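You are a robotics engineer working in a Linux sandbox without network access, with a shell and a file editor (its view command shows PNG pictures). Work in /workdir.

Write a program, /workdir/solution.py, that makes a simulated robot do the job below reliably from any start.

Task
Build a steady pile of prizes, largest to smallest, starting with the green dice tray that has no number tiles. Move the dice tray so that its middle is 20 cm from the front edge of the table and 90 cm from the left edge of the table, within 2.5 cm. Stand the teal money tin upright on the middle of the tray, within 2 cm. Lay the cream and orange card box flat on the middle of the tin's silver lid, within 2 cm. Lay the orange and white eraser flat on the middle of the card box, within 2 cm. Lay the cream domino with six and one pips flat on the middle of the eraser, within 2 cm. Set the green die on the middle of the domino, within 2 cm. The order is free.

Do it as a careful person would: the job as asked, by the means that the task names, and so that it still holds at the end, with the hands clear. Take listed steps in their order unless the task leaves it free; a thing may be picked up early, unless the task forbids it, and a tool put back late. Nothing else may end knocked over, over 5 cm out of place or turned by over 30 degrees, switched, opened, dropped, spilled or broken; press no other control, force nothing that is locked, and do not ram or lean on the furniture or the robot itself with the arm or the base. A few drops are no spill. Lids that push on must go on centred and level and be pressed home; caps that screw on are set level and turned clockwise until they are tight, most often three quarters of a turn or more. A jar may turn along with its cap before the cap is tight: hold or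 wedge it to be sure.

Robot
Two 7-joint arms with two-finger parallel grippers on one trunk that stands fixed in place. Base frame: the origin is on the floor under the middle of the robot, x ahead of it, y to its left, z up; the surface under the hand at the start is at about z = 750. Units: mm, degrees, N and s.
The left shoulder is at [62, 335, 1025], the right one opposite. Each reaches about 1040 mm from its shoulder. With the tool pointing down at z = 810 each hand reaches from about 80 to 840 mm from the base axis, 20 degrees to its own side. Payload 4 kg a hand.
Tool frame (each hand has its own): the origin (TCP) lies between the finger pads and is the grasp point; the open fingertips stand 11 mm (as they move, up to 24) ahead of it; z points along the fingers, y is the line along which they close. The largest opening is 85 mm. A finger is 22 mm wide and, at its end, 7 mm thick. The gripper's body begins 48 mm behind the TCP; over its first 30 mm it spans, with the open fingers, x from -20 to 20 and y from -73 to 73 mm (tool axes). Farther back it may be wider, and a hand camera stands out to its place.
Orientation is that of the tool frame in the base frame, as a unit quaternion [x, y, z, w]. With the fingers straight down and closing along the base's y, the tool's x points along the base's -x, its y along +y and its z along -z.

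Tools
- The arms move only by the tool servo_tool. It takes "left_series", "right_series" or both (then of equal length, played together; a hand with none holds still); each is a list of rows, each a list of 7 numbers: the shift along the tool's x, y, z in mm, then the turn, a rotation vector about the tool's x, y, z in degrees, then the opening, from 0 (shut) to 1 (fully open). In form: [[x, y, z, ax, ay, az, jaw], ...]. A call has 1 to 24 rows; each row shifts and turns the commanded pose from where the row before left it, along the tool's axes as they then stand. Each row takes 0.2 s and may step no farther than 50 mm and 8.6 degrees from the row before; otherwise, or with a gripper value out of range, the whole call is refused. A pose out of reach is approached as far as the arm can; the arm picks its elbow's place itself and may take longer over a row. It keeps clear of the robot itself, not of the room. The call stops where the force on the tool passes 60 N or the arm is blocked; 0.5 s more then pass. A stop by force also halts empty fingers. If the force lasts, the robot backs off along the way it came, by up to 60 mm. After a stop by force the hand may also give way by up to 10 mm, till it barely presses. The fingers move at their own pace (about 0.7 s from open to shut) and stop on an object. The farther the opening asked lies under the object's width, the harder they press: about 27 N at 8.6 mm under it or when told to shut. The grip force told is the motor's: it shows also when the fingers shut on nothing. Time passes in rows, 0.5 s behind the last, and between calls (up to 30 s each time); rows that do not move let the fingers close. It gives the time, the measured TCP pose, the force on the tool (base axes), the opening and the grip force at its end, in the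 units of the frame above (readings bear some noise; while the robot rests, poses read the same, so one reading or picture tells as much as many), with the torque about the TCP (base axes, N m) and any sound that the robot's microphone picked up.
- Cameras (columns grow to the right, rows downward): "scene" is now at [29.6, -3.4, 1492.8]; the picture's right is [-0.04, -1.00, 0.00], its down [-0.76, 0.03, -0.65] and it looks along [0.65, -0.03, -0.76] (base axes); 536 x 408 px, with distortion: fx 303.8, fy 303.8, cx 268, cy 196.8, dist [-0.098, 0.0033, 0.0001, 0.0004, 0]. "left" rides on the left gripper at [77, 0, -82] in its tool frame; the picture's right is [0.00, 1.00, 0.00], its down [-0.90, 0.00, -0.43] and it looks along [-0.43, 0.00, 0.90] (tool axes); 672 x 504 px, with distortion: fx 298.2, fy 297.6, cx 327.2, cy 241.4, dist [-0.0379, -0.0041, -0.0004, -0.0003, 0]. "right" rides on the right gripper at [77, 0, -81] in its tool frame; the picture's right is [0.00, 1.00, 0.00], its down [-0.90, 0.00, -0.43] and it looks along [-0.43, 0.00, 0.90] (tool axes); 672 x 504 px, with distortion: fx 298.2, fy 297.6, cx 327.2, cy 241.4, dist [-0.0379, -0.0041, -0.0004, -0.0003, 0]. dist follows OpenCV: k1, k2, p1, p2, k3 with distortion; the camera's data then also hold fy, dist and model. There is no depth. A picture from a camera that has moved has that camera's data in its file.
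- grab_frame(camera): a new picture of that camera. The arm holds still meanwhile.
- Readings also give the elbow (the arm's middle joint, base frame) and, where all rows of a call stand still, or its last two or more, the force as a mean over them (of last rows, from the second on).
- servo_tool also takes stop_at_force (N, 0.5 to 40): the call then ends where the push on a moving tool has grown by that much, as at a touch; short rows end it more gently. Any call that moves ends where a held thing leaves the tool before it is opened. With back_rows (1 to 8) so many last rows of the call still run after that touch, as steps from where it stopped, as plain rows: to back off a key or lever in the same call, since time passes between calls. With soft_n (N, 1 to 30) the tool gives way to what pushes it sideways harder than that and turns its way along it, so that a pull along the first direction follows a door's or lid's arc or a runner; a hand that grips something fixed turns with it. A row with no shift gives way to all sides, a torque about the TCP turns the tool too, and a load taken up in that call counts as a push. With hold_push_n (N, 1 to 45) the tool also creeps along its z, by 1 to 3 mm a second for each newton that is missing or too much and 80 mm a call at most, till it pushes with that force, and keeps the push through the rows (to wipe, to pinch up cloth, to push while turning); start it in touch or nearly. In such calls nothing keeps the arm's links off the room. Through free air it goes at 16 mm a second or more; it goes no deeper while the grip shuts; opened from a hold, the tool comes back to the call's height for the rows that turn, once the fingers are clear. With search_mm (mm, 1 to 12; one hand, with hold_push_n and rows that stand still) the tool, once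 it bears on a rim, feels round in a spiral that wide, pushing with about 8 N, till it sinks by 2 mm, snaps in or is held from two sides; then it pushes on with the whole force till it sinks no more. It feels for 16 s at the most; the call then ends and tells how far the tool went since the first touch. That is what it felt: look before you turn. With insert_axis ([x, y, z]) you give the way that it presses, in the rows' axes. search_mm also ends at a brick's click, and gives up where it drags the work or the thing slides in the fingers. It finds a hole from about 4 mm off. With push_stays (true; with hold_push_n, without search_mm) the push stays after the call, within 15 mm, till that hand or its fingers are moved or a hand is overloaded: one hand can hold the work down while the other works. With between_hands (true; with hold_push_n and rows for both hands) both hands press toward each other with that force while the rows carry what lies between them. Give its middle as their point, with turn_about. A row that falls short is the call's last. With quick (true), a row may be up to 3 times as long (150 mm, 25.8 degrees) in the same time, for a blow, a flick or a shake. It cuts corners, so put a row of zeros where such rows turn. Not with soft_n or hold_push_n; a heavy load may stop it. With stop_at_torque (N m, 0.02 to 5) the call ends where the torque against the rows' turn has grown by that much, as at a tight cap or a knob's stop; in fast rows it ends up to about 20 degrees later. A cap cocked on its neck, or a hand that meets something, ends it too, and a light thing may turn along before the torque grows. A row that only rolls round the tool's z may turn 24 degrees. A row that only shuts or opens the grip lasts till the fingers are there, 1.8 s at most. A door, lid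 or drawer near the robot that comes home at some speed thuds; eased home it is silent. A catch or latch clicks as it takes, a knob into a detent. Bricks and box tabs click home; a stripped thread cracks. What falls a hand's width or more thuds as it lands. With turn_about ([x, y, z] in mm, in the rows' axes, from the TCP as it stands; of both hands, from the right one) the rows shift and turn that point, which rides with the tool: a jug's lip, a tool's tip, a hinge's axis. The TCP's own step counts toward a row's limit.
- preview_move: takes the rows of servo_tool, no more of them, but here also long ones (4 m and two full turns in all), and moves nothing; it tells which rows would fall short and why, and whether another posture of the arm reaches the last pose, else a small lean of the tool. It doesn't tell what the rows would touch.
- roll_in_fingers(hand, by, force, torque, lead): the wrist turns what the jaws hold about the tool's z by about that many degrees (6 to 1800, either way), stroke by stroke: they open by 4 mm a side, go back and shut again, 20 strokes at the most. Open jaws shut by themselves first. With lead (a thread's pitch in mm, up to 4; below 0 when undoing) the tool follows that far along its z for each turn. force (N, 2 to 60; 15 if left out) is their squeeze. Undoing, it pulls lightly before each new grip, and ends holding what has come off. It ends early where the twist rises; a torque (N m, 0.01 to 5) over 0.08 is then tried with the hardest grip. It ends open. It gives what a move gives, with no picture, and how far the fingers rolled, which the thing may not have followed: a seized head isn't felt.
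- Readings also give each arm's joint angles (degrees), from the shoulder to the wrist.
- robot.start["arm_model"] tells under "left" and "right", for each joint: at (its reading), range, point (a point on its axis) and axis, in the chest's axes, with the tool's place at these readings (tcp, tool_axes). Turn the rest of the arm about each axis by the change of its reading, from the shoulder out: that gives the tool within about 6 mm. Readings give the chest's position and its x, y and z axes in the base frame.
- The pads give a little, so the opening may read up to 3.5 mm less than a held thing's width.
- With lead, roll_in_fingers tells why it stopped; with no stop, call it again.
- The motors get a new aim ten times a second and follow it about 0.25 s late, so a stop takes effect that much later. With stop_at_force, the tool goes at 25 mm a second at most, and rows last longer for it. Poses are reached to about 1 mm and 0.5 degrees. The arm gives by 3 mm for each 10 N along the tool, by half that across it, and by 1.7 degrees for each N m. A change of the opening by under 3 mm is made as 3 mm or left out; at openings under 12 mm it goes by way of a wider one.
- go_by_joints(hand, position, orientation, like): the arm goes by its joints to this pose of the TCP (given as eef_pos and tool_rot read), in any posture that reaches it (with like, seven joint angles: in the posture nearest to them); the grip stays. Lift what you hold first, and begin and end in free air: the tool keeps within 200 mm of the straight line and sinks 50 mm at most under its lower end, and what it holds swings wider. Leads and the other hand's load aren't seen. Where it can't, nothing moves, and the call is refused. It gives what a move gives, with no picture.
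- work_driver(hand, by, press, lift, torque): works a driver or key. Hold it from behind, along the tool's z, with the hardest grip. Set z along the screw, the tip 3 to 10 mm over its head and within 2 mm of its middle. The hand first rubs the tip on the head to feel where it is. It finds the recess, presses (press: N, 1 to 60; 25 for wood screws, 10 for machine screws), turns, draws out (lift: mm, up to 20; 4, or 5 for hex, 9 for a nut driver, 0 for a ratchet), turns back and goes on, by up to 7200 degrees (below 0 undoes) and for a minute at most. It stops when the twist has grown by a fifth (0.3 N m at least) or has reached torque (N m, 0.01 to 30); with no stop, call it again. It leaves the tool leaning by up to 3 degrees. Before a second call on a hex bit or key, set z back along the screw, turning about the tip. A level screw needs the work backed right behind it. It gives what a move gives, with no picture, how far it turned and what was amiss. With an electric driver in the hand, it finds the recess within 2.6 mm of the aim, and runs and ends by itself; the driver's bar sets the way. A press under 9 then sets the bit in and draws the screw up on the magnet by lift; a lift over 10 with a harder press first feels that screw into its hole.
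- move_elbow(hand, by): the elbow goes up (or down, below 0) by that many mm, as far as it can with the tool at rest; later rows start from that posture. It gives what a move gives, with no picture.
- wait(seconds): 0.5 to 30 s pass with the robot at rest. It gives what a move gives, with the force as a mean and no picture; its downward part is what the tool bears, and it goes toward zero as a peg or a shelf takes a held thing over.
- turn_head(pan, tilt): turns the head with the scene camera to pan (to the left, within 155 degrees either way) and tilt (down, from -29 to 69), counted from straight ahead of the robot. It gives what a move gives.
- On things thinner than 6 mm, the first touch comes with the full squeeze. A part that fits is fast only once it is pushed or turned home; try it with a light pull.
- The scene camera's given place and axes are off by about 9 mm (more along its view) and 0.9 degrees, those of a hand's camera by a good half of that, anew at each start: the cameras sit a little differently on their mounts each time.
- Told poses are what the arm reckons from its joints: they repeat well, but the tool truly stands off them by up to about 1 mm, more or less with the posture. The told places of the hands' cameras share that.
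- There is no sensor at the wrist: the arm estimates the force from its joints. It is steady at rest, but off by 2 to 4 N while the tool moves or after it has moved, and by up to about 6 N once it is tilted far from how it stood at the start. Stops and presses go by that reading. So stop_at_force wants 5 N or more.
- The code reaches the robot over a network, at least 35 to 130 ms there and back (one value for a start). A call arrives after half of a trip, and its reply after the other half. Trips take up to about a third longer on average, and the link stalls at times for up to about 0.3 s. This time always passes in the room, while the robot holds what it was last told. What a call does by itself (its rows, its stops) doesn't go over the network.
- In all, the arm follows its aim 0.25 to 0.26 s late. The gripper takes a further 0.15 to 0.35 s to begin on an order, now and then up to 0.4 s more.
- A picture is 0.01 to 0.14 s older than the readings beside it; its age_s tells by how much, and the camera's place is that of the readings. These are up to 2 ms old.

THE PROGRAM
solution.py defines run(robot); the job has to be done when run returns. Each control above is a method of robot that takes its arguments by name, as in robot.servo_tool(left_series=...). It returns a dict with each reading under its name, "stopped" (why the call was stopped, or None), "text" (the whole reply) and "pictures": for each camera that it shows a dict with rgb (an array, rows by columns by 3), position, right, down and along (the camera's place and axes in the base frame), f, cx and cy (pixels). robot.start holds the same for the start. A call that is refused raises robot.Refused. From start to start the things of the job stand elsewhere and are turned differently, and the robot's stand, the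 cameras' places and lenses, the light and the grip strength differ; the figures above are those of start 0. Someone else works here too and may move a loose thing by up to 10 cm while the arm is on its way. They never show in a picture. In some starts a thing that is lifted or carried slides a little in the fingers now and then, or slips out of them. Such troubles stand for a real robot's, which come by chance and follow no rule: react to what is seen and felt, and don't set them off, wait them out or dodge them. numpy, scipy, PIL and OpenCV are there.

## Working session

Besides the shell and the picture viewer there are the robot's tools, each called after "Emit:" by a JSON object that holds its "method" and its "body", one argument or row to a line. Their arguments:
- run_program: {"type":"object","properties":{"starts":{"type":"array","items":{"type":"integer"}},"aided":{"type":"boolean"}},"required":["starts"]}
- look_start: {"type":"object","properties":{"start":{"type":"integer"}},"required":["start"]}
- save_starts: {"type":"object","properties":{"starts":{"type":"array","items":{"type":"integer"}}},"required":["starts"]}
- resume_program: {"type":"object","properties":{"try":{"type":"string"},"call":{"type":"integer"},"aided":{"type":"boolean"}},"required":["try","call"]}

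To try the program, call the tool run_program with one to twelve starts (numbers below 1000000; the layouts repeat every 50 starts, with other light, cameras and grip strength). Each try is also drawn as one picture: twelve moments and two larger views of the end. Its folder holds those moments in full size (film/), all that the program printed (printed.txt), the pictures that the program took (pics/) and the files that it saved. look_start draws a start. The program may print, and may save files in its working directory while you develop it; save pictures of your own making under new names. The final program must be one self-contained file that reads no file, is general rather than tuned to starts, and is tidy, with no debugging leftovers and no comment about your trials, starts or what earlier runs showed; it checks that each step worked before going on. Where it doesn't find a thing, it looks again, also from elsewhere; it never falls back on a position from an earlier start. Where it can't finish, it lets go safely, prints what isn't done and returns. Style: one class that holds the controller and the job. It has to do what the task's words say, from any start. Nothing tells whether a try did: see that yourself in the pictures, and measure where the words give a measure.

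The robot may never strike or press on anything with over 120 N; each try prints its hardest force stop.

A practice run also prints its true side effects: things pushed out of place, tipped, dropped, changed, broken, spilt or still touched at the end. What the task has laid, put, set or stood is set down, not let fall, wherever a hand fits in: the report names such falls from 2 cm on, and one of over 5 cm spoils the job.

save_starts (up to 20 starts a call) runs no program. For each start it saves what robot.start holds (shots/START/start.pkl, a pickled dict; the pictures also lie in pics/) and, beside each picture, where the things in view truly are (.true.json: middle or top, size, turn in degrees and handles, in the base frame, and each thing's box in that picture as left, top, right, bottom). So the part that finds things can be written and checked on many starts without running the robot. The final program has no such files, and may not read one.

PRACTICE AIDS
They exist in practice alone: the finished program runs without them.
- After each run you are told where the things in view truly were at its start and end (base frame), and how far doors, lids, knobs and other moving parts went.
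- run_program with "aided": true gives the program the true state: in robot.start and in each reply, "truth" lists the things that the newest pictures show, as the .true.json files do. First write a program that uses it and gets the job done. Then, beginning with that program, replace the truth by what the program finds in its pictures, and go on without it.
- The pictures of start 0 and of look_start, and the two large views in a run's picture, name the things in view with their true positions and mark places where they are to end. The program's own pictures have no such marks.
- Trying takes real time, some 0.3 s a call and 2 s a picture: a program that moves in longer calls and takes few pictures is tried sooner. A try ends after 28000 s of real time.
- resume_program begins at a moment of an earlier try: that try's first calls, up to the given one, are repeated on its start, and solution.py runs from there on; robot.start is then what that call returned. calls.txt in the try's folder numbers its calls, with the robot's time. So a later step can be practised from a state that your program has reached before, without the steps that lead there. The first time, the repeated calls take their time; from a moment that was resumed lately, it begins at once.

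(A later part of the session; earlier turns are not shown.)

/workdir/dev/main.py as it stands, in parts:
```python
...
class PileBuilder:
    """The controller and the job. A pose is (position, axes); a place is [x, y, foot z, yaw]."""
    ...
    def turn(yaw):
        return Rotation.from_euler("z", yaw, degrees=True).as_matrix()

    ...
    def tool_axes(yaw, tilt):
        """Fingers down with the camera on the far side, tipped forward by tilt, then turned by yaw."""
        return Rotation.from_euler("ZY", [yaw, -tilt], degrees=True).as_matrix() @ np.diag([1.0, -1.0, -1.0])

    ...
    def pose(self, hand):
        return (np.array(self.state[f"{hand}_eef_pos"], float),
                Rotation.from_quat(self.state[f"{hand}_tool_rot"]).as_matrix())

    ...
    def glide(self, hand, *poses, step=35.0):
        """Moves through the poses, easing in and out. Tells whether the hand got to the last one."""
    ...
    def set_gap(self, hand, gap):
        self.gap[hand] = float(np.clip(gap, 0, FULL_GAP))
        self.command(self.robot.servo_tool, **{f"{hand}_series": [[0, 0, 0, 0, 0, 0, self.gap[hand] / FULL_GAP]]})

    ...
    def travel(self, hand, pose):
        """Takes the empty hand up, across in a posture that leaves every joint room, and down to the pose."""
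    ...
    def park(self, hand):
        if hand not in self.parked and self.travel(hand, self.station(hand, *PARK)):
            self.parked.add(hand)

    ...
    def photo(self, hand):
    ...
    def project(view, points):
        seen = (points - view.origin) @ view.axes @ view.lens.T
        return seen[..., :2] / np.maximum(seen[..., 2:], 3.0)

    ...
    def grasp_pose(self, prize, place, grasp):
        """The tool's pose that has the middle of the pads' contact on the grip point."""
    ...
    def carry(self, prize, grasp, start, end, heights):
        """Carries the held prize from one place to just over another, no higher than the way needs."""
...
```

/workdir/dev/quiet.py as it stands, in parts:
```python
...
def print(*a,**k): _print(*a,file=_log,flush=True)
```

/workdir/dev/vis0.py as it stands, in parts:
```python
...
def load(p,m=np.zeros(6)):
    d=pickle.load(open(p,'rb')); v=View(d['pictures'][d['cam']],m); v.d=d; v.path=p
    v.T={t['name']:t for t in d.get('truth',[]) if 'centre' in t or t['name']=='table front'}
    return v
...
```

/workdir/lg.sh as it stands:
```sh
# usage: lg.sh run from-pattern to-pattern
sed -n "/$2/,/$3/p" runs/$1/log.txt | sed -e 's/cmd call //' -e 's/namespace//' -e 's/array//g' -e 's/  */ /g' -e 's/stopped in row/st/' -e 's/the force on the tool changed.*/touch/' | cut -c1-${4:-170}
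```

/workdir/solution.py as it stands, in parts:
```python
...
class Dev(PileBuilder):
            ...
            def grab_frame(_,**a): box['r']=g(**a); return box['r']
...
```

```bash
cd /workdir && grep -v '^  cmd' runs/010_start16/log.txt | sed -e 's/namespace//' -e 's/array//g' -e 's/  */ /g' | cut -c1-230 | sed -n '1,200p'
```

```text
mount right [-0.6 1. -6.6 -0.2 0.4 -0.1]
mount left [ 3.7 -0.8 6.8 -0.2 0.2 -0.5]
goal [516. 51. 750. 0.] [465.0, 50.0, 750.0]
cand dice tray [([539.6, 229.2, 750. , 0. ]), ([853.2, 759.2, 750. , 0. ])] 3.0
spot dice tray v 13 [540.9 230.5 750. 0. ] [(0.89, 750)] err [-0.1 -0.5 0. ] ([541.0, 231.0, 769.0], 0)
grasp dice tray (grip=(0, 115, 0, 8, 9), yaw=0, tilt=0, gap=32, target=([516., 51., 750., 0.]), hand='left') 0.1
pick dice tray True
transfer dice tray True
spot dice tray v 14 [516. 51. 750. 0.] [(0.89, 750)] err [0. 0. 0.] ([516.0, 51.0, 769.0], 0)
lies dice tray True [0. 0. 0.]
cand money tin [([ 417.5, -332.6, 750. , 0. ]), ([570.5, 945.9, 750. , 0. ]), ([1068.3, 13.7, 750. , 75. ])] 2.5
spot money tin v 15 [ 416.7 -333.5 750. 0. ] [(0.84, 750)] err [-1.3 -1.5 0. ] ([418.0, -332.0, 835.0], 0)
grasp money tin (grip=(0, 0, 90, 75, 42), yaw=90, tilt=0, gap=85.0, target=([516., 51., 756., 0.]), hand='right') 0.0
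spot money tin v 16 [ 418.3 -333.5 750. 0. ] [(0.79, 750)] err [ 0.3 -1.5 0. ] ([418.0, -332.0, 835.0], 0)
spot money tin v 17 [ 419.2 -333.5 750. 0. ] [(0.76, 750)] err [ 1.2 -1.5 0. ] ([418.0, -332.0, 835.0], 0)
spot money tin v 18 None [(0.41, 750)] err None ([418.0, -332.0, 835.0], 0)
pick money tin True
transfer money tin True
spot money tin v 19 [516. 50.2 756. 0. ] [(0.45, 750), (0.85, 756)] err [ 0. -1.8 0. ] ([516.0, 52.0, 841.0], 0)
lies money tin True [ 0. -0.8 0. ]
cand card box [([ 871.7, -255.6, 750. , 0. ]), ([ 410. , -277.6, 750. , 90. ]), ([ 442.5, -347.6, 750. , 0. ])] 4.6
spot card box v 20 [ 872.5 -256.5 750. 0. ] [(0.84, 750)] err [-0.5 -2.5 0. ] ([873.0, -254.0, 760.0], 0)
grasp card box (grip=(0, 0, 0, 68, 2), yaw=0, tilt=25, gap=85.0, target=([516. , 50.2, 846. , 0. ]), hand='right') 0.1
spot card box v 21 [ 871.7 -256.5 750. 0. ] [(0.82, 750)] err [-1.3 -2.5 0. ] ([873.0, -254.0, 760.0], 0)
spot card box v 22 [ 871.7 -256.5 750. 0. ] [(0.82, 750)] err [-1.3 -2.5 0. ] ([873.0, -254.0, 760.0], 0)
spot card box v 23 [ 871.7 -256.5 750. 0. ] [(0.79, 750)] err [-1.3 -2.5 0. ] ([873.0, -254.0, 760.0], 0)
pick card box True
transfer card box False
spot card box v 24 [ 816.6 -210.6 750. 0. ] [(0.82, 750)] err [-0.4 -1.6 0. ] ([817.0, -209.0, 760.0], 0)
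grasp card box (grip=(0, 0, 0, 68, 2), yaw=0, tilt=15, gap=85.0, target=([516. , 50.2, 846. , 0. ]), hand='right') 0.2
spot card box v 25 [ 816.6 -210.6 750. 0. ] [(0.8, 750)] err [-0.4 -1.6 0. ] ([817.0, -209.0, 760.0], 0)
spot card box v 26 [ 816.6 -211.4 750. 0. ] [(0.8, 750)] err [-0.4 -2.4 0. ] ([817.0, -209.0, 760.0], 0)
spot card box v 27 [ 815.8 -211.4 750. 0. ] [(0.8, 750)] err [-1.2 -2.4 0. ] ([817.0, -209.0, 760.0], 0)
pick card box True
transfer card box True
spot card box v 28 [515.2 48.5 846. 1. ] [(0.38, 750), (0.44, 756), (0.67, 846)] err [-0.8 -1.5 0. ] ([516.0, 50.0, 857.0], 0)
lies card box True [-0.8 -1.7 0. ]
cand eraser [([942.3, 153.7, 750. , 0. ]), ([810.3, 37.7, 750. , 180. ]), ([ 524. , -664.6, 750. , 180. ])] 4.9
spot eraser v 29 [942.9 153. 750. -1. ] [(0.91, 750)] err [-2.1 -1. -1. ] ([945.0, 154.0, 756.0], 0)
grasp eraser (grip=(0, 0, 0, 62, 2), yaw=0, tilt=55, gap=70, target=([515.2, 48.5, 866. , 1. ]), hand='left') 0.2
spot eraser v 30 [942.9 153. 750. -1. ] [(0.94, 750)] err [-2.1 -1. -1. ] ([945.0, 154.0, 756.0], 0)
spot eraser v 31 [942.9 153. 750. 0. ] [(0.93, 750)] err [-2.1 -1. 0. ] ([945.0, 154.0, 756.0], 0)
spot eraser v 32 [943.6 153. 750. -1. ] [(0.89, 750)] err [-1.4 -1. -1. ] ([945.0, 154.0, 756.0], 0)
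pick eraser True
transfer eraser True
spot eraser v 33 [519.2 48.5 866. 1. ] [(0.7, 750), (0.62, 756), (0.91, 846), (0.93, 866)] err [ 0.2 -0.5 0. ] ([519.0, 49.0, 872.0], 0)
lies eraser True [4. 0. 0.]
cand domino [([721.1, 151.9, 750. , 0. ]), ([809.3, 198.7, 750. , 165. ]), ([ 829.5, -237.8, 750. , 0. ])] 8.8
spot domino v 34 [720.6 153.4 750. 0. ] [(0.88, 750), (0.49, 756), (0.23, 846), (0.22, 866), (0.23, 878)] err [-0.4 -0.6 0. ] ([721.0, 154.0, 754.0], 0)
grasp domino (grip=(0, 0, 0, 48, 2), yaw=0, tilt=0, gap=72, target=([519.2, 48.5, 878. , 1. ]), hand='left') 0.2
 NOTE left hand out of reach, approached as far as the arm can row 4 (row 4: the arm is stretched; short by 4.0 mm and 1.0 degrees)
spot domino v 35 [720.6 153.4 750. 0. ] [(0.85, 750)] err [-0.4 -0.6 0. ] ([721.0, 154.0, 754.0], 0)
spot domino v 36 [721.1 153.4 750. 1. ] [(0.76, 750)] err [ 0.1 -0.6 1. ] ([721.0, 154.0, 754.0], 0)
spot domino v 37 [720.6 153.4 750. 1. ] [(0.76, 750)] err [-0.4 -0.6 1. ] ([721.0, 154.0, 754.0], 0)
pick domino True
transfer domino True
spot domino v 38 [518.7 48.5 878. 1. ] [(0.25, 750), (0.27, 756), (0.54, 846), (0.57, 866), (0.59, 878)] err [-0.3 -0.5 0. ] ([519.0, 49.0, 882.0], 0)
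lies domino True [-0.5 0. 0. ]
cand green die [([ 655.5, -174.8, 750. , 30. ]), ([599.5, 749.9, 750. , 15. ]), ([632.5, 694.4, 750. , 45. ])] 1.2
spot green die v 39 [ 655.5 -173.8 750. 39. ] [(0.78, 750), (0.12, 756), (0.33, 846), (0.37, 866), (0.38, 878), (0.38, 886)] err [-0.5 -1.8 0. ] ([656.0, -172.0, 758.0], 0)
grasp green die (grip=(0, 0, 0, 16, 2), yaw=0, tilt=0, gap=40, target=([518.7, 48.5, 886. , 1. ]), hand='right') 0.1
spot green die v 40 [ 658.5 -171.8 750. 39. ] [(0.63, 750)] err [2.5 0.2 0. ] ([656.0, -172.0, 758.0], 0)
spot green die v 41 [ 660. -170.8 750. 39. ] [(0.58, 750)] err [4. 1.2 0. ] ([656.0, -172.0, 758.0], 0)
spot green die v 42 [ 662. -168.8 750. 43. ] [(0.56, 750)] err [6. 3.2 4. ] ([656.0, -172.0, 758.0], 0)
pick green die True
transfer green die True
spot green die v 43 [513.7 46.5 886. 0. ] [(0.23, 750), (0.19, 756), (0.61, 846), (0.62, 866), (0.63, 878), (0.64, 886)] err [-0.3 -1.5 -2. ] ([514.0, 48.0, 894.0], 0)
lies green die False [-5. -2. 0.]
grasp green die (grip=(0, 0, 0, 16, 2), yaw=0, tilt=0, gap=40, target=([518.7, 48.5, 886. , 1. ]), hand='left') 0.1
spot green die v 44 [515.7 48. 886. 3. ] [(0.58, 886)] err [1.7 0. 1. ] ([514.0, 48.0, 894.0], 0)
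spot green die v 45 [521.7 48.5 886. 3. ] [(0.52, 886)] err [7.7 0.5 1. ] ([514.0, 48.0, 894.0], 0)
spot green die v 46 [526.7 48.5 886. 7. ] [(0.55, 886)] err [12.7 0.5 5. ] ([514.0, 48.0, 894.0], 0)
pick green die True
transfer green die True
spot green die v 47 [511.2 48. 886. 0. ] [(0.24, 750), (0.2, 756), (0.66, 846), (0.68, 866), (0.7, 878), (0.69, 886)] err [-0.8 0. -1. ] ([512.0, 48.0, 894.0], 0)
lies green die False [-7.5 -0.5 0. ]
grasp green die (grip=(0, 0, 0, 16, 2), yaw=0, tilt=0, gap=40, target=([518.7, 48.5, 886. , 1. ]), hand='left') 0.1
spot green die v 48 [516.2 47.5 886. 0. ] [(0.55, 886)] err [ 4.2 -0.5 -1. ] ([512.0, 48.0, 894.0], 0)
spot green die v 49 [517.7 48. 886. 4. ] [(0.52, 886)] err [5.7 0. 3. ] ([512.0, 48.0, 894.0], 0)
spot green die v 50 [524.2 48.5 886. 7. ] [(0.55, 886)] err [12.2 0.5 6. ] ([512.0, 48.0, 894.0], 0)
pick green die False
spot green die v 51 [511.7 48. 886. 0. ] [(0.23, 750), (0.19, 756), (0.66, 846), (0.7, 866), (0.71, 878), (0.7, 886)] err [-0.3 0. -1. ] ([512.0, 48.0, 894.0], 0)
grasp green die (grip=(0, 0, 0, 16, 2), yaw=0, tilt=0, gap=40, target=([518.7, 48.5, 886. , 1. ]), hand='left') 0.1
spot green die v 52 [515.7 47.5 886. 0. ] [(0.55, 886)] err [ 3.7 -0.5 -1. ] ([512.0, 48.0, 894.0], 0)
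spot green die v 53 [517.2 47.5 886. 0. ] [(0.52, 886)] err [ 5.2 -0.5 -1. ] ([512.0, 48.0, 894.0], 0)
spot green die v 54 [524.2 48. 886. 3. ] [(0.54, 886)] err [12.2 0. 2. ] ([512.0, 48.0, 894.0], 0)
pick green die False
spot green die v 55 [511.7 48. 886. 0. ] [(0.24, 750), (0.19, 756), (0.63, 846), (0.69, 866), (0.71, 878), (0.71, 886)] err [-0.3 0. -1. ] ([512.0, 48.0, 894.0], 0)
grasp green die (grip=(0, 0, 0, 16, 2), yaw=0, tilt=0, gap=40, target=([518.7, 48.5, 886. , 1. ]), hand='left') 0.1
spot green die v 56 [516.2 48. 886. 3. ] [(0.54, 886)] err [4.2 0. 2. ] ([512.0, 48.0, 894.0], 0)
spot green die v 57 [517.2 47.5 886. 3. ] [(0.52, 886)] err [ 5.2 -0.5 2. ] ([512.0, 48.0, 894.0], 0)
spot green die v 58 [524.2 48. 886. 3. ] [(0.54, 886)] err [12.2 0. 2. ] ([512.0, 48.0, 894.0], 0)
pick green die False
spot green die v 59 [511.7 48. 886. 0. ] [(0.23, 750), (0.2, 756), (0.64, 846), (0.68, 866), (0.69, 878), (0.69, 886)] err [-0.3 0. -1. ] ([512.0, 48.0, 894.0], 0)
grasp green die (grip=(0, 0, 0, 16, 2), yaw=0, tilt=0, gap=40, target=([518.7, 48.5, 886. , 1. ]), hand='left') 0.1
spot green die v 60 [516.2 47.5 886. 0. ] [(0.55, 886)] err [ 4.2 -0.5 -1. ] ([512.0, 48.0, 894.0], 0)
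spot green die v 61 [517.7 47.5 886. 0. ] [(0.53, 886)] err [ 5.7 -0.5 -1. ] ([512.0, 48.0, 894.0], 0)
spot green die v 62 [524.2 48. 886. 3. ] [(0.54, 886)] err [12.2 0. 2. ] ([512.0, 48.0, 894.0], 0)
pick green die False
spot green die v 63 [511.2 48. 886. 0. ] [(0.23, 750), (0.2, 756), (0.66, 846), (0.71, 866), (0.72, 878), (0.72, 886)] err [-0.8 0. -1. ] ([512.0, 48.0, 894.0], 0)
grasp green die (grip=(0, 0, 0, 16, 2), yaw=0, tilt=0, gap=40, target=([518.7, 48.5, 886. , 1. ]), hand='left') 0.1
spot green die v 64 [516.2 47.5 886. 0. ] [(0.55, 886)] err [ 4.2 -0.5 -1. ] ([512.0, 48.0, 894.0], 0)
spot green die v 65 [517.2 48. 886. 0. ] [(0.52, 886)] err [ 5.2 0. -1. ] ([512.0, 48.0, 894.0], 0)
spot green die v 66 [523.7 48. 886. 3. ] [(0.54, 886)] err [11.7 0. 2. ] ([512.0, 48.0, 894.0], 0)
pick green die False
spot green die v 67 [511.7 48. 886. 0. ] [(0.22, 750), (0.2, 756), (0.65, 846), (0.7, 866), (0.71, 878), (0.71, 886)] err [-0.3 0. -1. ] ([512.0, 48.0, 894.0], 0)
grasp green die (grip=(0, 0, 0, 16, 2), yaw=0, tilt=0, gap=40, target=([518.7, 48.5, 886. , 1. ]), hand='left') 0.1
spot green die v 68 [516.2 47.5 886. 0. ] [(0.55, 886)] err [ 4.2 -0.5 -1. ] ([512.0, 48.0, 894.0], 0)
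spot green die v 69 [517.7 47.5 886. 0. ] [(0.53, 886)] err [ 5.7 -0.5 -1. ] ([512.0, 48.0, 894.0], 0)
spot green die v 70 [523.7 47.5 886. 0. ] [(0.53, 886)] err [11.7 -0.5 -1. ] ([512.0, 48.0, 894.0], 0)
pick green die False
spot green die v 71 [511.2 48. 886. 0. ] [(0.23, 750), (0.2, 756), (0.68, 846), (0.71, 866), (0.73, 878), (0.73, 886)] err [-0.8 0. -1. ] ([512.0, 48.0, 894.0], 0)
```

```bash
cd /workdir && sh lg.sh 010_start22 'cand green die' 'transfer green' 200 | head -50; echo; sh lg.sh 010_start3 'cand domino' 'lies domino' 200 | tail -32
```

```text
cand green die [([944.7, -65.4, 750. , 75. ]), ([697. , 700.4, 750. , 15. ]), ([733.5, 644.8, 750. , 45. ])] 1.1
 left 0 [804.3 -1.5 999.3] F [-0.2, 2.2, 0.6] gap 85.2 0.1 q [25 51 5 46 -6 48 3] t 341.5 
 left 3 [837.3 -16.7 937.5] F [-0.9, 1.8, -0.2] gap 85.2 0.1 q [25 59 5 40 -6 46 3] t 342.7 
spot green die v 38 [944.2 -63.4 750. 76. ] [(0.71, 750)] err [-2.8 1.6 -4. ] ([947.0, -65.0, 758.0], 0)
grasp green die (grip=(0, 0, 90, 16, 2), yaw=270, tilt=65, gap=30, target=([614.8, -0.3, 886. , 90. ]), hand='left') 0.1
 left 1 [837. -16.5 937.3] F [-0.9, 1.7, -0.8] gap 85.2 0.1 q [25 59 5 40 -6 46 3] t 344.9 
 left 3 [ 803.5 -1.9 1000.3] F [-0.6, 2.3, -0.8] gap 85.2 0.2 q [26 50 5 47 -5 47 3] t 346.1 
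 left 0 [706.7 -3.7 999.8] F [0.4, 0.6, 0.9] gap 85.2 0.1 q [ 47 37 17 102 -33 -22 13] t 350.4 
 left 10 [935.7 -61.2 839.9] F [0.7, 3.0, 0.8] gap 85.2 0.0 q [ 38 78 32 43 -43 0 8] t 353.1 
spot green die v 39 [944.2 -64.4 750. 80. ] [(0.79, 750)] err [-2.8 0.6 0. ] ([947.0, -65.0, 758.0], 0)
 left 1 [935.7 -61.1 839.8] F [0.7, 2.9, 0.4] gap 30.0 0.1 q [ 38 78 32 43 -43 0 8] t 355.7 
 left 9 8 [935.3 -62.7 797.2] F [0.1, 1.9, 1.2] gap 30.0 0.1 q [ 44 88 56 38 -52 7 -9] t 358.2 
spot green die v 40 [943.2 -64.4 750. 80. ] [(0.77, 750)] err [-3.8 0.6 0. ] ([947.0, -65.0, 758.0], 0)
 left 11 8 [935.4 -63.3 779. ] F [-1.3, 1.2, 1.2] gap 30.0 0.1 q [ 44 90 57 37 -53 5 -10] t 362.2 
spot green die v 41 [943.2 -64.9 750. 82. ] [(0.76, 750)] err [-3.8 0.1 2. ] ([947.0, -65.0, 758.0], 0)
 left 1 [935.4 -63.2 778.8] F [-1.3, 1.1, 1.2] gap 30.0 0.2 q [ 44 90 57 37 -53 5 -10] t 364.2 
 left 7 [934.4 -62.6 832.9] F [0.0, 1.0, 0.2] gap 30.0 0.0 q [ 44 84 52 41 -50 7 -6] t 366.2 
pick green die False
 left 1 [934.1 -62.6 832.2] F [0.2, 0.3, 0.4] gap 85.2 0.0 q [ 44 84 52 41 -50 7 -6] t 368.0 
 left 10 [693.4 -20. 999.3] F [-2.1, 1.7, 0.8] gap 85.2 0.1 q [ 63 41 35 101 -40 -17 8] t 370.6 
 left 0 [ 802.7 -0.7 1000.1] F [0.5, 2.1, 0.8] gap 85.2 0.0 q [25 50 5 47 -6 48 3] t 374.6 
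 left 3 [835.7 -15.7 937. ] F [-0.8, 2.4, 1.4] gap 85.2 0.0 q [25 59 5 40 -6 46 3] t 375.8 
spot green die v 42 [943.7 -63.4 750. 76. ] [(0.7, 750)] err [-3.3 1.6 -4. ] ([947.0, -65.0, 758.0], 0)
grasp green die (grip=(0, 0, 90, 16, 2), yaw=270, tilt=60, gap=30, target=([614.8, -0.3, 886. , 90. ]), hand='right') 0.1
 left 3 [ 802.3 -1. 1000.4] F [0.5, 0.5, 0.2] gap 85.2 0.0 q [25 50 4 47 -5 48 3] t 378.5 
 left 0 [ 400.1 480.4 1100. ] F [0.0, 2.8, 1.1] gap 85.2 0.1 q [-56 3 -30 95 -4 74 28] t 383.0 
 right 1 [ 400.2 -479.8 1099.9] F [0.9, 0.4, 0.1] gap 85.2 0.2 q [-57 3 -30 95 -3 74 28] t 383.8 
 right 0 [741.1 -13.3 999.7] F [0.9, 2.3, -2.3] gap 85.2 0.0 q [ 56 47 26 76 55 35 -98] t 390.9 
 right 9 [934.6 -59.9 840. ] F [-0.1, 1.9, -0.5] gap 85.2 0.0 q [ 34 77 19 37 49 32 -85] t 393.5 
spot green die v 43 [945.2 -65.9 750. 80. ] [(0.81, 750)] err [-1.8 -0.9 0. ] ([947.0, -65.0, 758.0], 0)
 right 1 [934.4 -59.5 840.6] F [0.0, 2.2, -0.5] gap 30.4 0.1 q [ 34 77 19 37 49 32 -85] t 396.4 
 right 9 8 [934.8 -63.6 798.8] F [0.9, 2.8, -0.1] gap 30.4 0.1 q [ 34 79 24 42 51 23 -90] t 398.8 
spot green die v 44 [945.2 -66.4 750. 80. ] [(0.79, 750)] err [-1.8 -1.4 0. ] ([947.0, -65.0, 758.0], 0)
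 right 11 8 [934.7 -65.4 773.9] F [2.2, 3.6, -0.6] gap 30.4 0.2 q [ 34 82 24 40 51 23 -92] t 402.9 
spot green die v 45 [945.2 -66.9 750. 83. ] [(0.78, 750)] err [-1.8 -1.9 3. ] ([947.0, -65.0, 758.0], 0)
 right 1 [934.7 -65.3 774.1] F [2.3, 3.6, -0.7] gap 16.1 35.0 q [ 34 82 24 40 51 23 -92] t 405.5 
pick green die True
 right 6 [935.1 -64.3 817.8] F [1.7, 2.6, -0.9] gap 16.1 35.1 q [ 34 77 22 42 50 25 -87] t 407.3 
 right 20 [603.9 -1.5 926.2] F [1.2, 2.5, -0.4] gap 16.1 35.0 q [ 92 62 72 111 52 -10 -115] t 411.9 
 right 22 5 [604.3 0.9 901.7] F [0.7, 3.0, 4.1] gap 16.1 34.9 q [ 92 66 72 111 52 -12 -119] t 416.8 
 right 4 [604.8 0.9 926.6] F [1.6, 2.2, -2.3] gap 16.1 34.9 q [ 91 60 70 110 55 -8 -118] t 418.2 
 right 20 [935. -64.1 818.1] F [0.0, 2.7, -0.8] gap 16.1 35.0 q [ 33 77 21 42 54 25 -90] t 422.8 
 right 6 8 [935.3 -64.3 792.9] F [1.7, 1.3, -1.4] gap 16.1 35.2 q [ 34 80 22 41 54 24 -92] t 424.6 
 right 24 5 [935.7 -64.2 774.1] F [0.3, 2.7, 0.1] gap 16.1 35.1 q [ 34 82 24 40 54 23 -94] t 429.5 st 22 (right hand): touch
 right 1 5 [936. -64.4 774.1] F [0.3, 2.9, 1.9] gap 16.1 34.8 q [ 34 82 23 39 53 24 -92] t 430.3 
 right 1 [935.6 -64.1 773.7] F [1.5, 1.8, -0.6] gap 30.0 0.1 q [ 34 82 23 40 53 24 -93] t 431.5 
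 right 7 [935.1 -64.4 833.4] F [1.4, 3.0, -2.5] gap 30.0 0.0 q [ 33 76 20 42 52 26 -87] t 433.5 
transfer green die False

 left 7 [937.8 171.3 852.8] F [0.9, 0.8, 1.1] gap 72.5 0.0 q [ 11 67 -8 46 35 26 -37] t 285.4 
pick domino False
 left 1 [937.8 171.3 852.8] F [-0.2, 1.8, 2.0] gap 85.2 0.2 q [ 10 67 -9 45 35 27 -36] t 286.6 
 left 7 [823.2 172.1 999.5] F [0.9, 0.1, -0.4] gap 85.2 0.0 q [ 12 42 -8 72 37 27 -43] t 288.5 
 left 0 [837.1 159. 999.2] F [0.0, 1.5, 0.9] gap 85.2 0.0 q [ 6 45 -12 62 15 34 -9] t 291.0 
 left 4 [888.8 147.2 921.7] F [0.7, 0.2, 1.9] gap 85.2 0.0 q [ 8 57 -12 51 15 32 -7] t 293.1 
spot domino v 33 [1018.6 117.3 750. -3. ] [(0.83, 750)] err [-1.4 0.3 0. ] ([1020.0, 117.0, 754.0], 0)
grasp domino (grip=(0, 0, 0, 48, 2), yaw=0, tilt=65, gap=72, target=([564.5, -44.8, 878. , 0. ]), hand='left') 0.2
 left 1 [888.7 146.4 920.2] F [-0.2, 1.2, 0.9] gap 85.2 0.2 q [ 8 57 -11 51 15 32 -8] t 296.3 
 left 4 [ 836.5 158. 1000.6] F [0.1, 1.0, 1.5] gap 85.2 0.1 q [ 7 45 -12 61 14 34 -8] t 297.8 
 left 0 [ 759.1 131.2 1000.2] F [1.3, 1.1, 1.3] gap 85.2 0.1 q [ 32 36 12 102 -35 -24 18] t 301.5 
 left 11 [1006.9 117.6 828.6] F [-0.1, 0.8, 1.4] gap 85.2 0.1 q [ 26 82 38 38 -50 4 10] t 304.2 
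spot domino v 34 [1018.1 116.8 750. -4. ] [(0.87, 750)] err [-1.9 -0.2 -1. ] ([1020.0, 117.0, 754.0], 0)
 left 1 [1007.2 117.9 828.9] F [-0.5, 0.7, 1.5] gap 72.5 0.1 q [ 26 82 38 38 -50 4 10] t 307.1 
 left 8 8 [1006.6 118.2 788.6] F [0.0, 1.1, 1.9] gap 72.5 0.1 q [ 24 85 32 36 -49 0 12] t 309.3 
spot domino v 35 [1018.1 116.8 750. -4. ] [(0.83, 750)] err [-1.9 -0.2 -1. ] ([1020.0, 117.0, 754.0], 0)
 left 8 8 [1007.7 118.1 770.8] F [0.1, 0.8, 1.8] gap 72.5 0.0 q [ 25 88 36 34 -50 0 11] t 312.9 
spot domino v 36 [1018.1 116.8 750. -3. ] [(0.84, 750)] err [-1.9 -0.2 0. ] ([1020.0, 117.0, 754.0], 0)
 left 1 [1007.6 118. 770.8] F [0.1, 0.6, 1.8] gap 48.0 38.1 q [ 25 88 36 34 -50 0 11] t 315.7 
pick domino True
 left 5 [1006.6 117.3 806.2] F [0.3, -1.3, 0.3] gap 48.0 37.7 q [ 24 83 32 37 -48 0 12] t 317.3 
 left 14 [777.5 35.1 856.1] F [0.9, 0.9, 1.4] gap 48.0 37.9 q [ 41 58 14 91 -45 -33 14] t 320.6 
 left 14 [554.3 -46.1 917.4] F [1.1, 0.9, 0.8] gap 48.0 37.7 q [ 69 44 12 110 -77 -47 26] t 324.0 
 left 23 5 [554.2 -44.5 898.7] F [0.7, 1.0, 3.5] gap 48.0 37.5 q [ 68 46 12 110 -74 -47 22] t 328.2 st 18 (left hand): touch
 left 1 [554.2 -44.5 898.6] F [0.7, 1.1, 2.4] gap 71.5 0.0 q [ 68 46 12 110 -74 -47 22] t 329.6 
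 left 7 [553.5 -44.1 958.2] F [1.0, 1.3, -0.2] gap 71.5 0.0 q [ 69 39 13 110 -81 -46 34] t 331.5 
transfer domino True
 left 1 [553.5 -44.1 958.2] F [1.1, 1.3, -0.2] gap 85.2 0.0 q [ 69 39 13 110 -81 -46 34] t 332.7 
 left 3 [ 492.9 -43.5 1000. ] F [0.4, 1.4, 0.7] gap 85.2 0.1 q [ 75 31 10 113 -90 -52 40] t 333.8 
 left 0 [ 511.5 -44.9 1086.8] F [-0.2, 1.1, 0.4] gap 85.2 0.0 q [ 44 31 -2 59 12 80 -47] t 342.2 
spot domino v 37 [566. -43.3 878. 1. ] [(0.31, 750), (0.26, 756), (0.51, 846), (0.52, 866), (0.53, 878)] err [-1. 0.7 0. ] ([567.0, -44.0, 882.0], 0)
lies domino True [1.5 1.5 0. ]
```

```bash
cd /workdir && grep -n '' runs/010_start22/calls.txt | sed -n '1,3p'; awk '{print}' runs/010_start22/calls.txt | grep -E '40[0-9]\.|41[0-9]\.' | cut -c1-160; ls runs/010_start22 | head -5; ls runs/010_start22/film; python3 - <<'E'
import pickle,glob
for f in sorted(glob.glob('runs/010_start22/v0[3-5]*.pkl')):
    d=pickle.load(open(f,'rb'))
    T=d['T']
    print(f[-8:],d['hand'],{k:(T[k]['centre'],T[k]['yaw'],T[k]['tilt']) for k in ('domino','eraser') if k in T})
E
```

```text
1:1 6.6 s go_by_joints
2:2 7.4 s servo_tool
3:3 8.2 s servo_tool
237 400.0 s grab_frame
238 402.9 s servo_tool
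239 403.9 s wait
240 404.0 s grab_frame
241 405.5 s servo_tool
242 407.3 s servo_tool
243 411.9 s servo_tool
244 416.8 s servo_tool
245 418.2 s servo_tool
calls.txt
film
film.png
h013.npz
h015.npz
00_0s.png
01_30s.png
02_55s.png
03_93s.png
04_122s.png
05_155s.png
06_202s.png
07_263s.png
08_329s.png
09_435s.png
10_540s.png
11_646s.png
v030.pkl left {'domino': ([766.0, 177.0, 754.0], -90.0, 0), 'eraser': ([803.0, 27.0, 756.0], -90.0, 0)}
v031.pkl left {'domino': ([766.0, 177.0, 754.0], -90.0, 0), 'eraser': ([803.0, 27.0, 756.0], -90.0, 0)}
v032.pkl left {'domino': ([766.0, 177.0, 754.0], -90.0, 0), 'eraser': ([616.0, 0.0, 872.0], -90.0, 0)}
v033.pkl left {'domino': ([766.0, 177.0, 754.0], -90.0, 0), 'eraser': ([616.0, 0.0, 872.0], -90.0, 0)}
v034.pkl left {'domino': ([766.0, 177.0, 754.0], -90.0, 0), 'eraser': ([616.0, 0.0, 872.0], -90.0, 0)}
v035.pkl left {'domino': ([766.0, 177.0, 754.0], -90.0, 0), 'eraser': ([616.0, 0.0, 872.0], -90.0, 0)}
v036.pkl left {'domino': ([766.0, 177.0, 754.0], -90.0, 0), 'eraser': ([616.0, 0.0, 872.0], -90.0, 0)}
v037.pkl left {'domino': ([616.0, -1.0, 882.0], -90.0, 0), 'eraser': ([616.0, -1.0, 872.0], -90.0, 0)}
v038.pkl left {'domino': ([616.0, -1.0, 882.0], -90.0, 0), 'eraser': ([616.0, -1.0, 872.0], -90.0, 0)}
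v039.pkl left {'domino': ([616.0, -1.0, 882.0], -90.0, 0), 'eraser': ([616.0, -1.0, 872.0], -90.0, 0)}
v040.pkl left {'domino': ([616.0, -1.0, 882.0], -90.0, 0), 'eraser': ([616.0, -1.0, 872.0], -90.0, 0)}
v041.pkl left {'domino': ([613.0, 2.0, 883.0], -94.0, 3), 'eraser': ([616.0, -1.0, 873.0], -90.0, 3)}
v042.pkl left {'domino': ([611.0, 2.0, 882.0], -94.0, 0), 'eraser': ([615.0, -1.0, 872.0], -90.0, 0)}
v043.pkl right {'domino': ([611.0, 2.0, 882.0], -94.0, 0), 'eraser': ([615.0, -1.0, 872.0], -90.0, 0)}
v044.pkl right {'domino': ([611.0, 2.0, 882.0], -94.0, 0), 'eraser': ([615.0, -1.0, 872.0], -90.0, 0)}
v045.pkl right {'domino': ([611.0, 2.0, 882.0], -94.0, 0), 'eraser': ([615.0, -1.0, 872.0], -90.0, 0)}
v046.pkl right {'domino': ([583.0, 2.0, 870.0], -91.0, 0), 'eraser': ([613.0, -1.0, 872.0], -90.0, 0)}
v047.pkl right {'domino': ([583.0, 2.0, 870.0], -91.0, 0), 'eraser': ([613.0, -1.0, 872.0], -90.0, 0)}
v048.pkl right {'domino': ([583.0, 2.0, 870.0], -91.0, 0), 'eraser': ([613.0, -1.0, 872.0], -90.0, 0)}
v049.pkl right {'domino': ([583.0, 2.0, 870.0], -91.0, 0), 'eraser': ([613.0, -1.0, 872.0], -90.0, 0)}
v050.pkl right {'domino': ([583.0, 2.0, 870.0], -91.0, 0), 'eraser': ([613.0, -1.0, 872.0], -90.0, 0)}
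v051.pkl left {'domino': ([583.0, 2.0, 870.0], -91.0, 0), 'eraser': ([613.0, -1.0, 872.0], -90.0, 0)}
v052.pkl left {'domino': ([583.0, 2.0, 870.0], -91.0, 0), 'eraser': ([613.0, -1.0, 872.0], -90.0, 0)}
v053.pkl left {'domino': ([583.0, 2.0, 870.0], -91.0, 0), 'eraser': ([613.0, -1.0, 872.0], -90.0, 0)}
v054.pkl left {'domino': ([583.0, 2.0, 870.0], -91.0, 0), 'eraser': ([613.0, -1.0, 872.0], -90.0, 0)}
v055.pkl right {'domino': ([583.0, 2.0, 870.0], -91.0, 0), 'eraser': ([613.0, -1.0, 872.0], -90.0, 0)}
v056.pkl right {'domino': ([583.0, 2.0, 870.0], -91.0, 0), 'eraser': ([613.0, -1.0, 872.0], -90.0, 0)}
v057.pkl right {'domino': ([583.0, 2.0, 870.0], -91.0, 0), 'eraser': ([613.0, -1.0, 872.0], -90.0, 0)}
v058.pkl right {'domino': ([583.0, 2.0, 870.0], -91.0, 0), 'eraser': ([613.0, -1.0, 872.0], -90.0, 0)}
```

```bash
cd /workdir && ls runs/010_start22/h*.npz && cat > t9.py <<'E'
import sys; sys.path.insert(0,'dev')
import numpy as np, main as M
from types import SimpleNamespace as N
np.set_printoptions(suppress=True,precision=1,linewidth=200)
class R:
    start={'left_finger_gap':85,'right_finger_gap':16,'right_eef_pos':[934.7,-65.3,774.1]}
b=M.PileBuilder(R)
die=b.prizes[5]; die.place=np.array([945.2,-66.4,750,80.])
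g=N(grip=(0,0,90,16,2),yaw=270,tilt=60,gap=30,target=np.array([614.8,-.3,886,90.]),hand='right')
H=np.load('runs/010_start22/h042.npz')['h'].astype(np.float32)
b.pose=lambda h:b.grasp_pose(die,die.place,g)
P=[]
b.glide=lambda h,*p,**k:(P.extend(p),True)[1]
b.holding=lambda *a:True
b.carry(die,g,die.place,g.target,H)
print(np.array([p[0] for p in P]).T)
E
python3 t9.py
```

```text
runs/010_start22/h013.npz
runs/010_start22/h015.npz
runs/010_start22/h020.npz
runs/010_start22/h025.npz
runs/010_start22/h028.npz
runs/010_start22/h033.npz
runs/010_start22/h038.npz
runs/010_start22/h042.npz
runs/010_start22/h046.npz
runs/010_start22/h050.npz
runs/010_start22/h054.npz
runs/010_start22/h055.npz
runs/010_start22/h056.npz
runs/010_start22/h057.npz
[[935.  925.3 915.5 905.8 896.1 886.4 876.9 866.9 857.2 847.5 837.7 828.  818.3 808.6 798.9 789.1 779.4 769.7 760.  750.2 740.5 730.8 721.1 711.4 701.6 691.9 682.2 672.5 662.8 653.  643.3 633.6
  623.9 614.2 604.4]
 [-64.6 -62.7 -60.8 -58.9 -57.  -55.1 -53.3 -51.4 -49.5 -47.6 -45.7 -43.8 -41.9 -40.  -38.1 -36.2 -34.3 -32.4 -30.6 -28.7 -26.8 -24.9 -23.  -21.1 -19.2 -17.3 -15.4 -13.5 -11.6  -9.8  -7.9  -6.
   -4.1  -2.2  -0.3]
 [817.5 817.5 817.5 817.5 817.5 817.5 817.7 826.3 829.  829.  837.7 844.8 849.2 853.6 860.4 864.8 869.2 873.6 878.1 882.5 886.9 886.9 886.9 886.9 893.5 897.2 904.6 907.8 908.  909.3 914.8 927.8
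  927.8 927.8 927.8]]
```

View /workdir/runs/010_start22/film/09_435s.png

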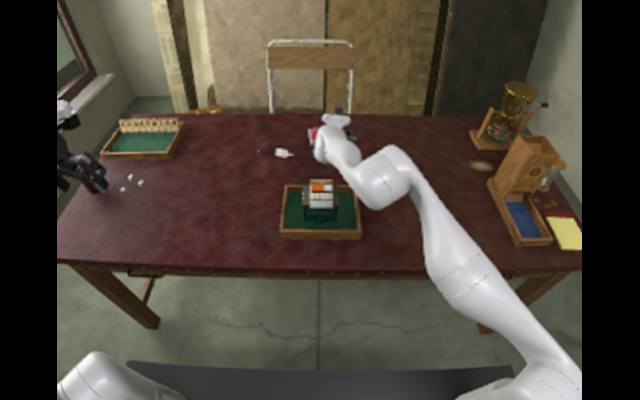

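```bash
cd /workdir && cp solution.py dev/sol_prev.py && cat dev/main.py > solution.py && cat >> solution.py <<'E'

def run(robot):
    np.set_printoptions(suppress=True,precision=1,linewidth=200)
    b=PileBuilder(robot); b.gap['right']=6
    X=[935.,925.3,915.5,905.8,896.1,886.4,876.9,866.9,857.2,847.5,837.7,828.,818.3,808.6,798.9,789.1,779.4,769.7,760.,750.2,740.5,730.8,721.1,711.4,701.6,691.9,682.2,672.5,662.8,653.,643.3,633.6,623.9,614.2,604.4]
    Y=np.linspace(-64.6,-.3,35); Z=[817.5,817.5,817.5,817.5,817.5,817.5,817.7,826.3,829.,829.,837.7,844.8,849.2,853.6,860.4,864.8,869.2,873.6,878.1,882.5,886.9,886.9,886.9,886.9,893.5,897.2,904.6,907.8,908.,909.3,914.8,927.8,927.8,927.8,927.8]
    yaw=np.linspace(-10,0,35)
    last=None
    for i in range(2,35,2):
        b.glide('right',*[(np.array([X[k],Y[k],Z[k]]),b.tool_axes(yaw[k],60)) for k in (i-1,i)],step=12)
        T={t['name']:t for t in robot.grab_frame(camera='scene')['truth']}
        d=T.get('domino')
        print(i,b.pose('right')[0],np.round(b.state['right_joint angles'][3:]),b.state['right_elbow'],d and (d['centre'],d['tilt']))
E
```

```text
(no output)
```

Emit:
{"method": "resume_program", "body": {
  "try": "010_start22",
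  "call": 242,
  "aided": true
}}

```text
start 22: the program ran to its end; ended at 430 s after 34 calls; force stops 0; side effects: green die is still touched; domino doesn't lie flat; picture: runs/011_start22/film.png
truly, at the start (base frame, mm): dice tray middle [490.0, 138.0, 769.0], turned -90.0 degrees; table front top [565.0, 0.0, 750.0], turned -90.0 degrees; money tin middle [618.0, -450.0, 793.0], turned -90.0 degrees; dice tray top [490.0, 138.0, 756.0], turned -92.0 degrees; card box middle [867.0, -307.0, 760.0], turned -90.0 degrees; money tin lid middle [618.0, -450.0, 835.0], turned -90.0 degrees; eraser middle [804.0, 100.0, 756.0], turned -90.0 degrees; domino middle [766.0, 177.0, 754.0], turned -90.0 degrees; green die middle [947.0, -65.0, 758.0], turned 170.0 degrees; card box tongue middle [816.0, -307.0, 769.0], turned to -7.1 degrees (shut 0.0, open 95.0); card box flap middle [815.0, -307.0, 758.0], turned to 38.8 degrees (shut 0.0, open 90.0); card box left tab middle [821.0, -279.0, 760.0], turned to 80.0 degrees (shut 90.0, open 95.0); dice tower middle [630.0, -660.0, 865.0], turned -90.0 degrees; paper drawer middle [628.0, -550.0, 643.0], slid to 0.0 (shut 0.0, open 300.0)
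truly, at the end (base frame, mm): dice tray middle [615.0, 0.0, 769.0], turned -90.0 degrees; table front top [565.0, 0.0, 750.0], turned -90.0 degrees; money tin middle [615.0, 2.0, 799.0], turned -90.0 degrees; dice tray top [615.0, 0.0, 756.0], turned -92.0 degrees; card box middle [610.0, 1.0, 857.0], turned -89.0 degrees; money tin lid middle [615.0, 2.0, 841.0], turned -90.0 degrees; eraser middle [614.0, -1.0, 872.0], turned -90.0 degrees; domino middle [593.0, 4.0, 876.0], turned -90.0 degrees; green die middle [616.0, 0.0, 912.0], turned 179.0 degrees; card box tongue middle [559.0, 0.0, 866.0], turned to -6.0 degrees (shut 0.0, open 95.0); card box left tab middle [564.0, 28.0, 856.0], turned to 80.0 degrees (shut 90.0, open 95.0); card box flap middle [558.0, 0.0, 854.0], turned to 40.2 degrees (shut 0.0, open 90.0); blue die middle [912.0, 8.0, 759.0], turned -86.0 degrees; blue die middle [911.0, 27.0, 759.0], turned -83.0 degrees; pen cap middle [900.0, 124.0, 756.0], turned 77.0 degrees; folded card leaf middle [901.0, 153.0, 764.0], turned to 0.6 degrees (shut -50.0, open 120.0)
truly, parts that move: card box tongue turns from 0 (shut) to 95 (open) degrees: -7.1 at the start, -7.1 to -6 on the way, -6 at the end; card box flap turns from 0 (shut) to 90 (open) degrees: 38.8 at the start, 38.8 to 40.2 on the way, 40.2 at the end; card box left tab turns from 90 (shut) to 95 (open) degrees: 80 at the start, 80 to 80 on the way, 80 at the end; paper drawer slides from 0 (shut) to 300 (open) mm: 0 at the start, 0 to 0 on the way, 0 at the end; dice drawer slides from 0 (shut) to 300 (open) mm: 0 at the start, 0 to 0 on the way, 0 at the end; folded card leaf turns from -50 (shut) to 120 (open) degrees: 0.6 at the start, 0.6 to 0.6 on the way, 0.6 at the end
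2 [916.  -61.1 817.3] [ 49.  55.  21. -96.] [390.1, -91.0, 1129.1] ([611.0, 2.0, 882.0], 0)
4 [895.8 -57.5 817.7] [  56.   57.   16. -102.] [371.1, -71.9, 1141.1] ([611.0, 2.0, 882.0], 0)
6 [876.8 -52.1 817.8] [  61.   57.   14. -106.] [352.0, -53.0, 1146.1] ([611.0, 2.0, 882.0], 0)
8 [857.1 -49.9 828.9] [  67.   58.   11. -108.] [333.0, -39.9, 1160.8] ([611.0, 2.0, 882.0], 0)
10 [837.9 -45.8 837.5] [  72.   58.    7. -112.] [309.0, -20.9, 1165.0] ([611.0, 2.0, 882.0], 0)
12 [818.2 -42.2 849.7] [  76.   57.    5. -113.] [286.9, -9.0, 1173.9] ([611.0, 2.0, 882.0], 0)
14 [798.6 -37.6 860.5] [  81.   56.    2. -115.] [264.9, 4.1, 1180.2] ([611.0, 2.0, 882.0], 0)
16 [779.2 -35.  869. ] [  84.   56.    0. -115.] [243.9, 12.8, 1185.9] ([611.0, 2.0, 882.0], 0)
18 [760.2 -30.3 877.9] [  88.   55.   -1. -115.] [223.1, 20.0, 1192.1] ([611.0, 2.0, 882.0], 0)
20 [740.5 -26.7 886.8] [  92.   53.   -4. -114.] [201.0, 28.1, 1195.2] ([611.0, 2.0, 882.0], 0)
22 [721.3 -23.7 887.5] [  95.   52.   -6. -114.] [181.9, 35.0, 1195.1] ([608.0, 1.0, 882.0], 0)
24 [702.3 -18.9 893.2] [  98.   54.   -7. -117.] [160.0, 42.2, 1194.0] ([593.0, 4.0, 876.0], 33)
26 [682.  -15.  905.2] [ 101.   54.   -7. -116.] [140.2, 41.1, 1206.0] ([593.0, 4.0, 876.0], 33)
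28 [662.7 -11.4 906.7] [ 103.   53.   -8. -116.] [120.1, 44.9, 1206.9] ([593.0, 4.0, 876.0], 33)
30 [643.2  -8.1 914.8] [ 106.   52.   -9. -115.] [98.1, 46.0, 1210.0] ([593.0, 4.0, 876.0], 33)
32 [624.1  -4.4 928.3] [ 108.   53.   -8. -113.] [83.2, 34.9, 1234.0] ([593.0, 4.0, 876.0], 33)
34 [604.8  -0.5 927.7] [ 111.   54.   -9. -116.] [59.0, 40.9, 1223.1] ([593.0, 4.0, 876.0], 33)
```

```bash
cd /workdir && cat dev/main.py > solution.py && cat >> solution.py <<'E'

def run(robot):
    import pickle
    b=PileBuilder(robot)
    b.park('left'); 
    b.travel('right',(np.array([760,-80,1050.]),b.tool_axes(0,90)))
    b.set_gap('right',16)
    b.travel('left',(np.array([600,200,1050.]),b.tool_axes(-90,89)))
    b.glide('left',(np.array([600,180,1010.]),b.tool_axes(-90,115)))
    for i,(roll,tilt) in enumerate(((0,90),(90,90),(0,45))):
        b.glide('right',(np.array([760,-80,1050. if tilt==90 else 930]),b.tool_axes(0,tilt)@b.turn(roll)))
        v=b.photo('left')
        print(b.pose('right')[0],b.state['right_elbow'],b.state['right_joint angles'])
        pickle.dump(dict(vars(v),other=b.pose('right'),elbow=b.state['right_elbow']),open(f'side{i}.pkl','wb'))
E
```

```text
(no output)
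```

Emit:
{"method": "run_program", "body": {
  "starts": [22]
}}

```text
start 22: the program ran to its end; ended at 39 s after 15 calls; force stops 0; side effects: none; picture: runs/012_start22/film.png
truly, at the start (base frame, mm): dice tray middle [490.0, 138.0, 769.0], turned -90.0 degrees; table front top [565.0, 0.0, 750.0], turned -90.0 degrees; money tin middle [618.0, -450.0, 793.0], turned -90.0 degrees; dice tray top [490.0, 138.0, 756.0], turned -92.0 degrees; card box middle [867.0, -307.0, 760.0], turned -90.0 degrees; money tin lid middle [618.0, -450.0, 835.0], turned -90.0 degrees; eraser middle [804.0, 100.0, 756.0], turned -90.0 degrees; domino middle [766.0, 177.0, 754.0], turned -90.0 degrees; green die middle [947.0, -65.0, 758.0], turned 170.0 degrees; card box tongue middle [816.0, -307.0, 769.0], turned to -7.1 degrees (shut 0.0, open 95.0); card box flap middle [815.0, -307.0, 758.0], turned to 38.8 degrees (shut 0.0, open 90.0); card box left tab middle [821.0, -279.0, 760.0], turned to 80.0 degrees (shut 90.0, open 95.0); dice tower middle [630.0, -660.0, 865.0], turned -90.0 degrees; paper drawer middle [628.0, -550.0, 643.0], slid to 0.0 (shut 0.0, open 300.0)
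truly, at the end (base frame, mm): dice tray middle [490.0, 138.0, 769.0], turned -90.0 degrees; table front top [565.0, 0.0, 750.0], turned -90.0 degrees; money tin middle [618.0, -450.0, 793.0], turned -90.0 degrees; dice tray top [490.0, 138.0, 756.0], turned -92.0 degrees; card box middle [867.0, -307.0, 760.0], turned -90.0 degrees; money tin lid middle [618.0, -450.0, 835.0], turned -90.0 degrees; eraser middle [804.0, 100.0, 756.0], turned -90.0 degrees; domino middle [766.0, 177.0, 754.0], turned -90.0 degrees; green die middle [947.0, -65.0, 758.0], turned 170.0 degrees; blue die middle [912.0, 8.0, 759.0], turned -86.0 degrees; blue die middle [911.0, 27.0, 759.0], turned -83.0 degrees; card box left tab middle [821.0, -279.0, 760.0], turned to 80.0 degrees (shut 90.0, open 95.0); card box tongue middle [816.0, -307.0, 769.0], turned to -7.1 degrees (shut 0.0, open 95.0); card box flap middle [815.0, -307.0, 758.0], turned to 38.8 degrees (shut 0.0, open 90.0); pen cap middle [900.0, 124.0, 756.0], turned 77.0 degrees; playing card middle [1007.0, 16.0, 771.0], turned -83.0 degrees
truly, parts that move: card box tongue turns from 0 (shut) to 95 (open) degrees: -7.1 at the start, -7.1 to -7.1 on the way, -7.1 at the end; card box flap turns from 0 (shut) to 90 (open) degrees: 38.8 at the start, 38.8 to 38.8 on the way, 38.8 at the end; card box left tab turns from 90 (shut) to 95 (open) degrees: 80 at the start, 80 to 80 on the way, 80 at the end; paper drawer slides from 0 (shut) to 300 (open) mm: 0 at the start, 0 to 0 on the way, 0 at the end; folded card leaf turns from -50 (shut) to 120 (open) degrees: 0.6 at the start, 0.6 to 0.6 on the way, 0.6 at the end
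[ 759.9  -80.2 1049.9] [282.8, -119.0, 1313.2] [44.6, 46.5, 18.4, 103.7, -37.6, -57.0, 7.3]
[ 759.8  -79.2 1050.5] [332.0, -195.9, 1317.0] [27.2, 46.2, -8.5, 102.7, -36.6, -67.3, -66.7]
[760.2 -80.7 929.3] [271.1, -101.9, 1307.9] [48.4, 47.2, 38.3, 83.9, -23.8, 15.1, -9.8]
```

```bash
cd /workdir && cat > t10.py <<'E'
import sys; sys.path.insert(0,'dev')
import numpy as np, main as M, pickle, cv2
from types import SimpleNamespace as N
class R:
    start={'left_finger_gap':85,'right_finger_gap':16}
b=M.PileBuilder(R)
out=[]
for i in range(3):
    v=N(**pickle.load(open(f'runs/012_start22/side{i}.pkl','rb')))
    p,A=v.other
    # side plane through tool axis, perpendicular to base y
    z=A[:,2]; up=np.cross(z,[0,1,0]); up/=np.linalg.norm(up)
    zs=np.arange(-520,50,.5); us=np.arange(130,-130,-.5)
    P=p+zs[None,:,None]*z+us[:,None,None]*up
    px=b.project(v,P).astype(np.float32)
    im=cv2.remap(v.rgb,px[...,0],px[...,1],cv2.INTER_CUBIC)[...,::-1].copy()
    for zz in range(-500,50,50):
        x=int((zz+520)*2); cv2.line(im,(x,0),(x,520),(0,255,255),1); cv2.putText(im,str(zz),(x+2,12),0,.4,(0,255,255))
    for u in (-100,-50,0,50,100):
        y=int((130-u)*2); cv2.line(im,(0,y),(1140,y),(255,255,0),1)
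    out.append(im)
cv2.imwrite('v/m1.png',np.vstack(out))
E
python3 t10.py
```

```text
(no output)
```

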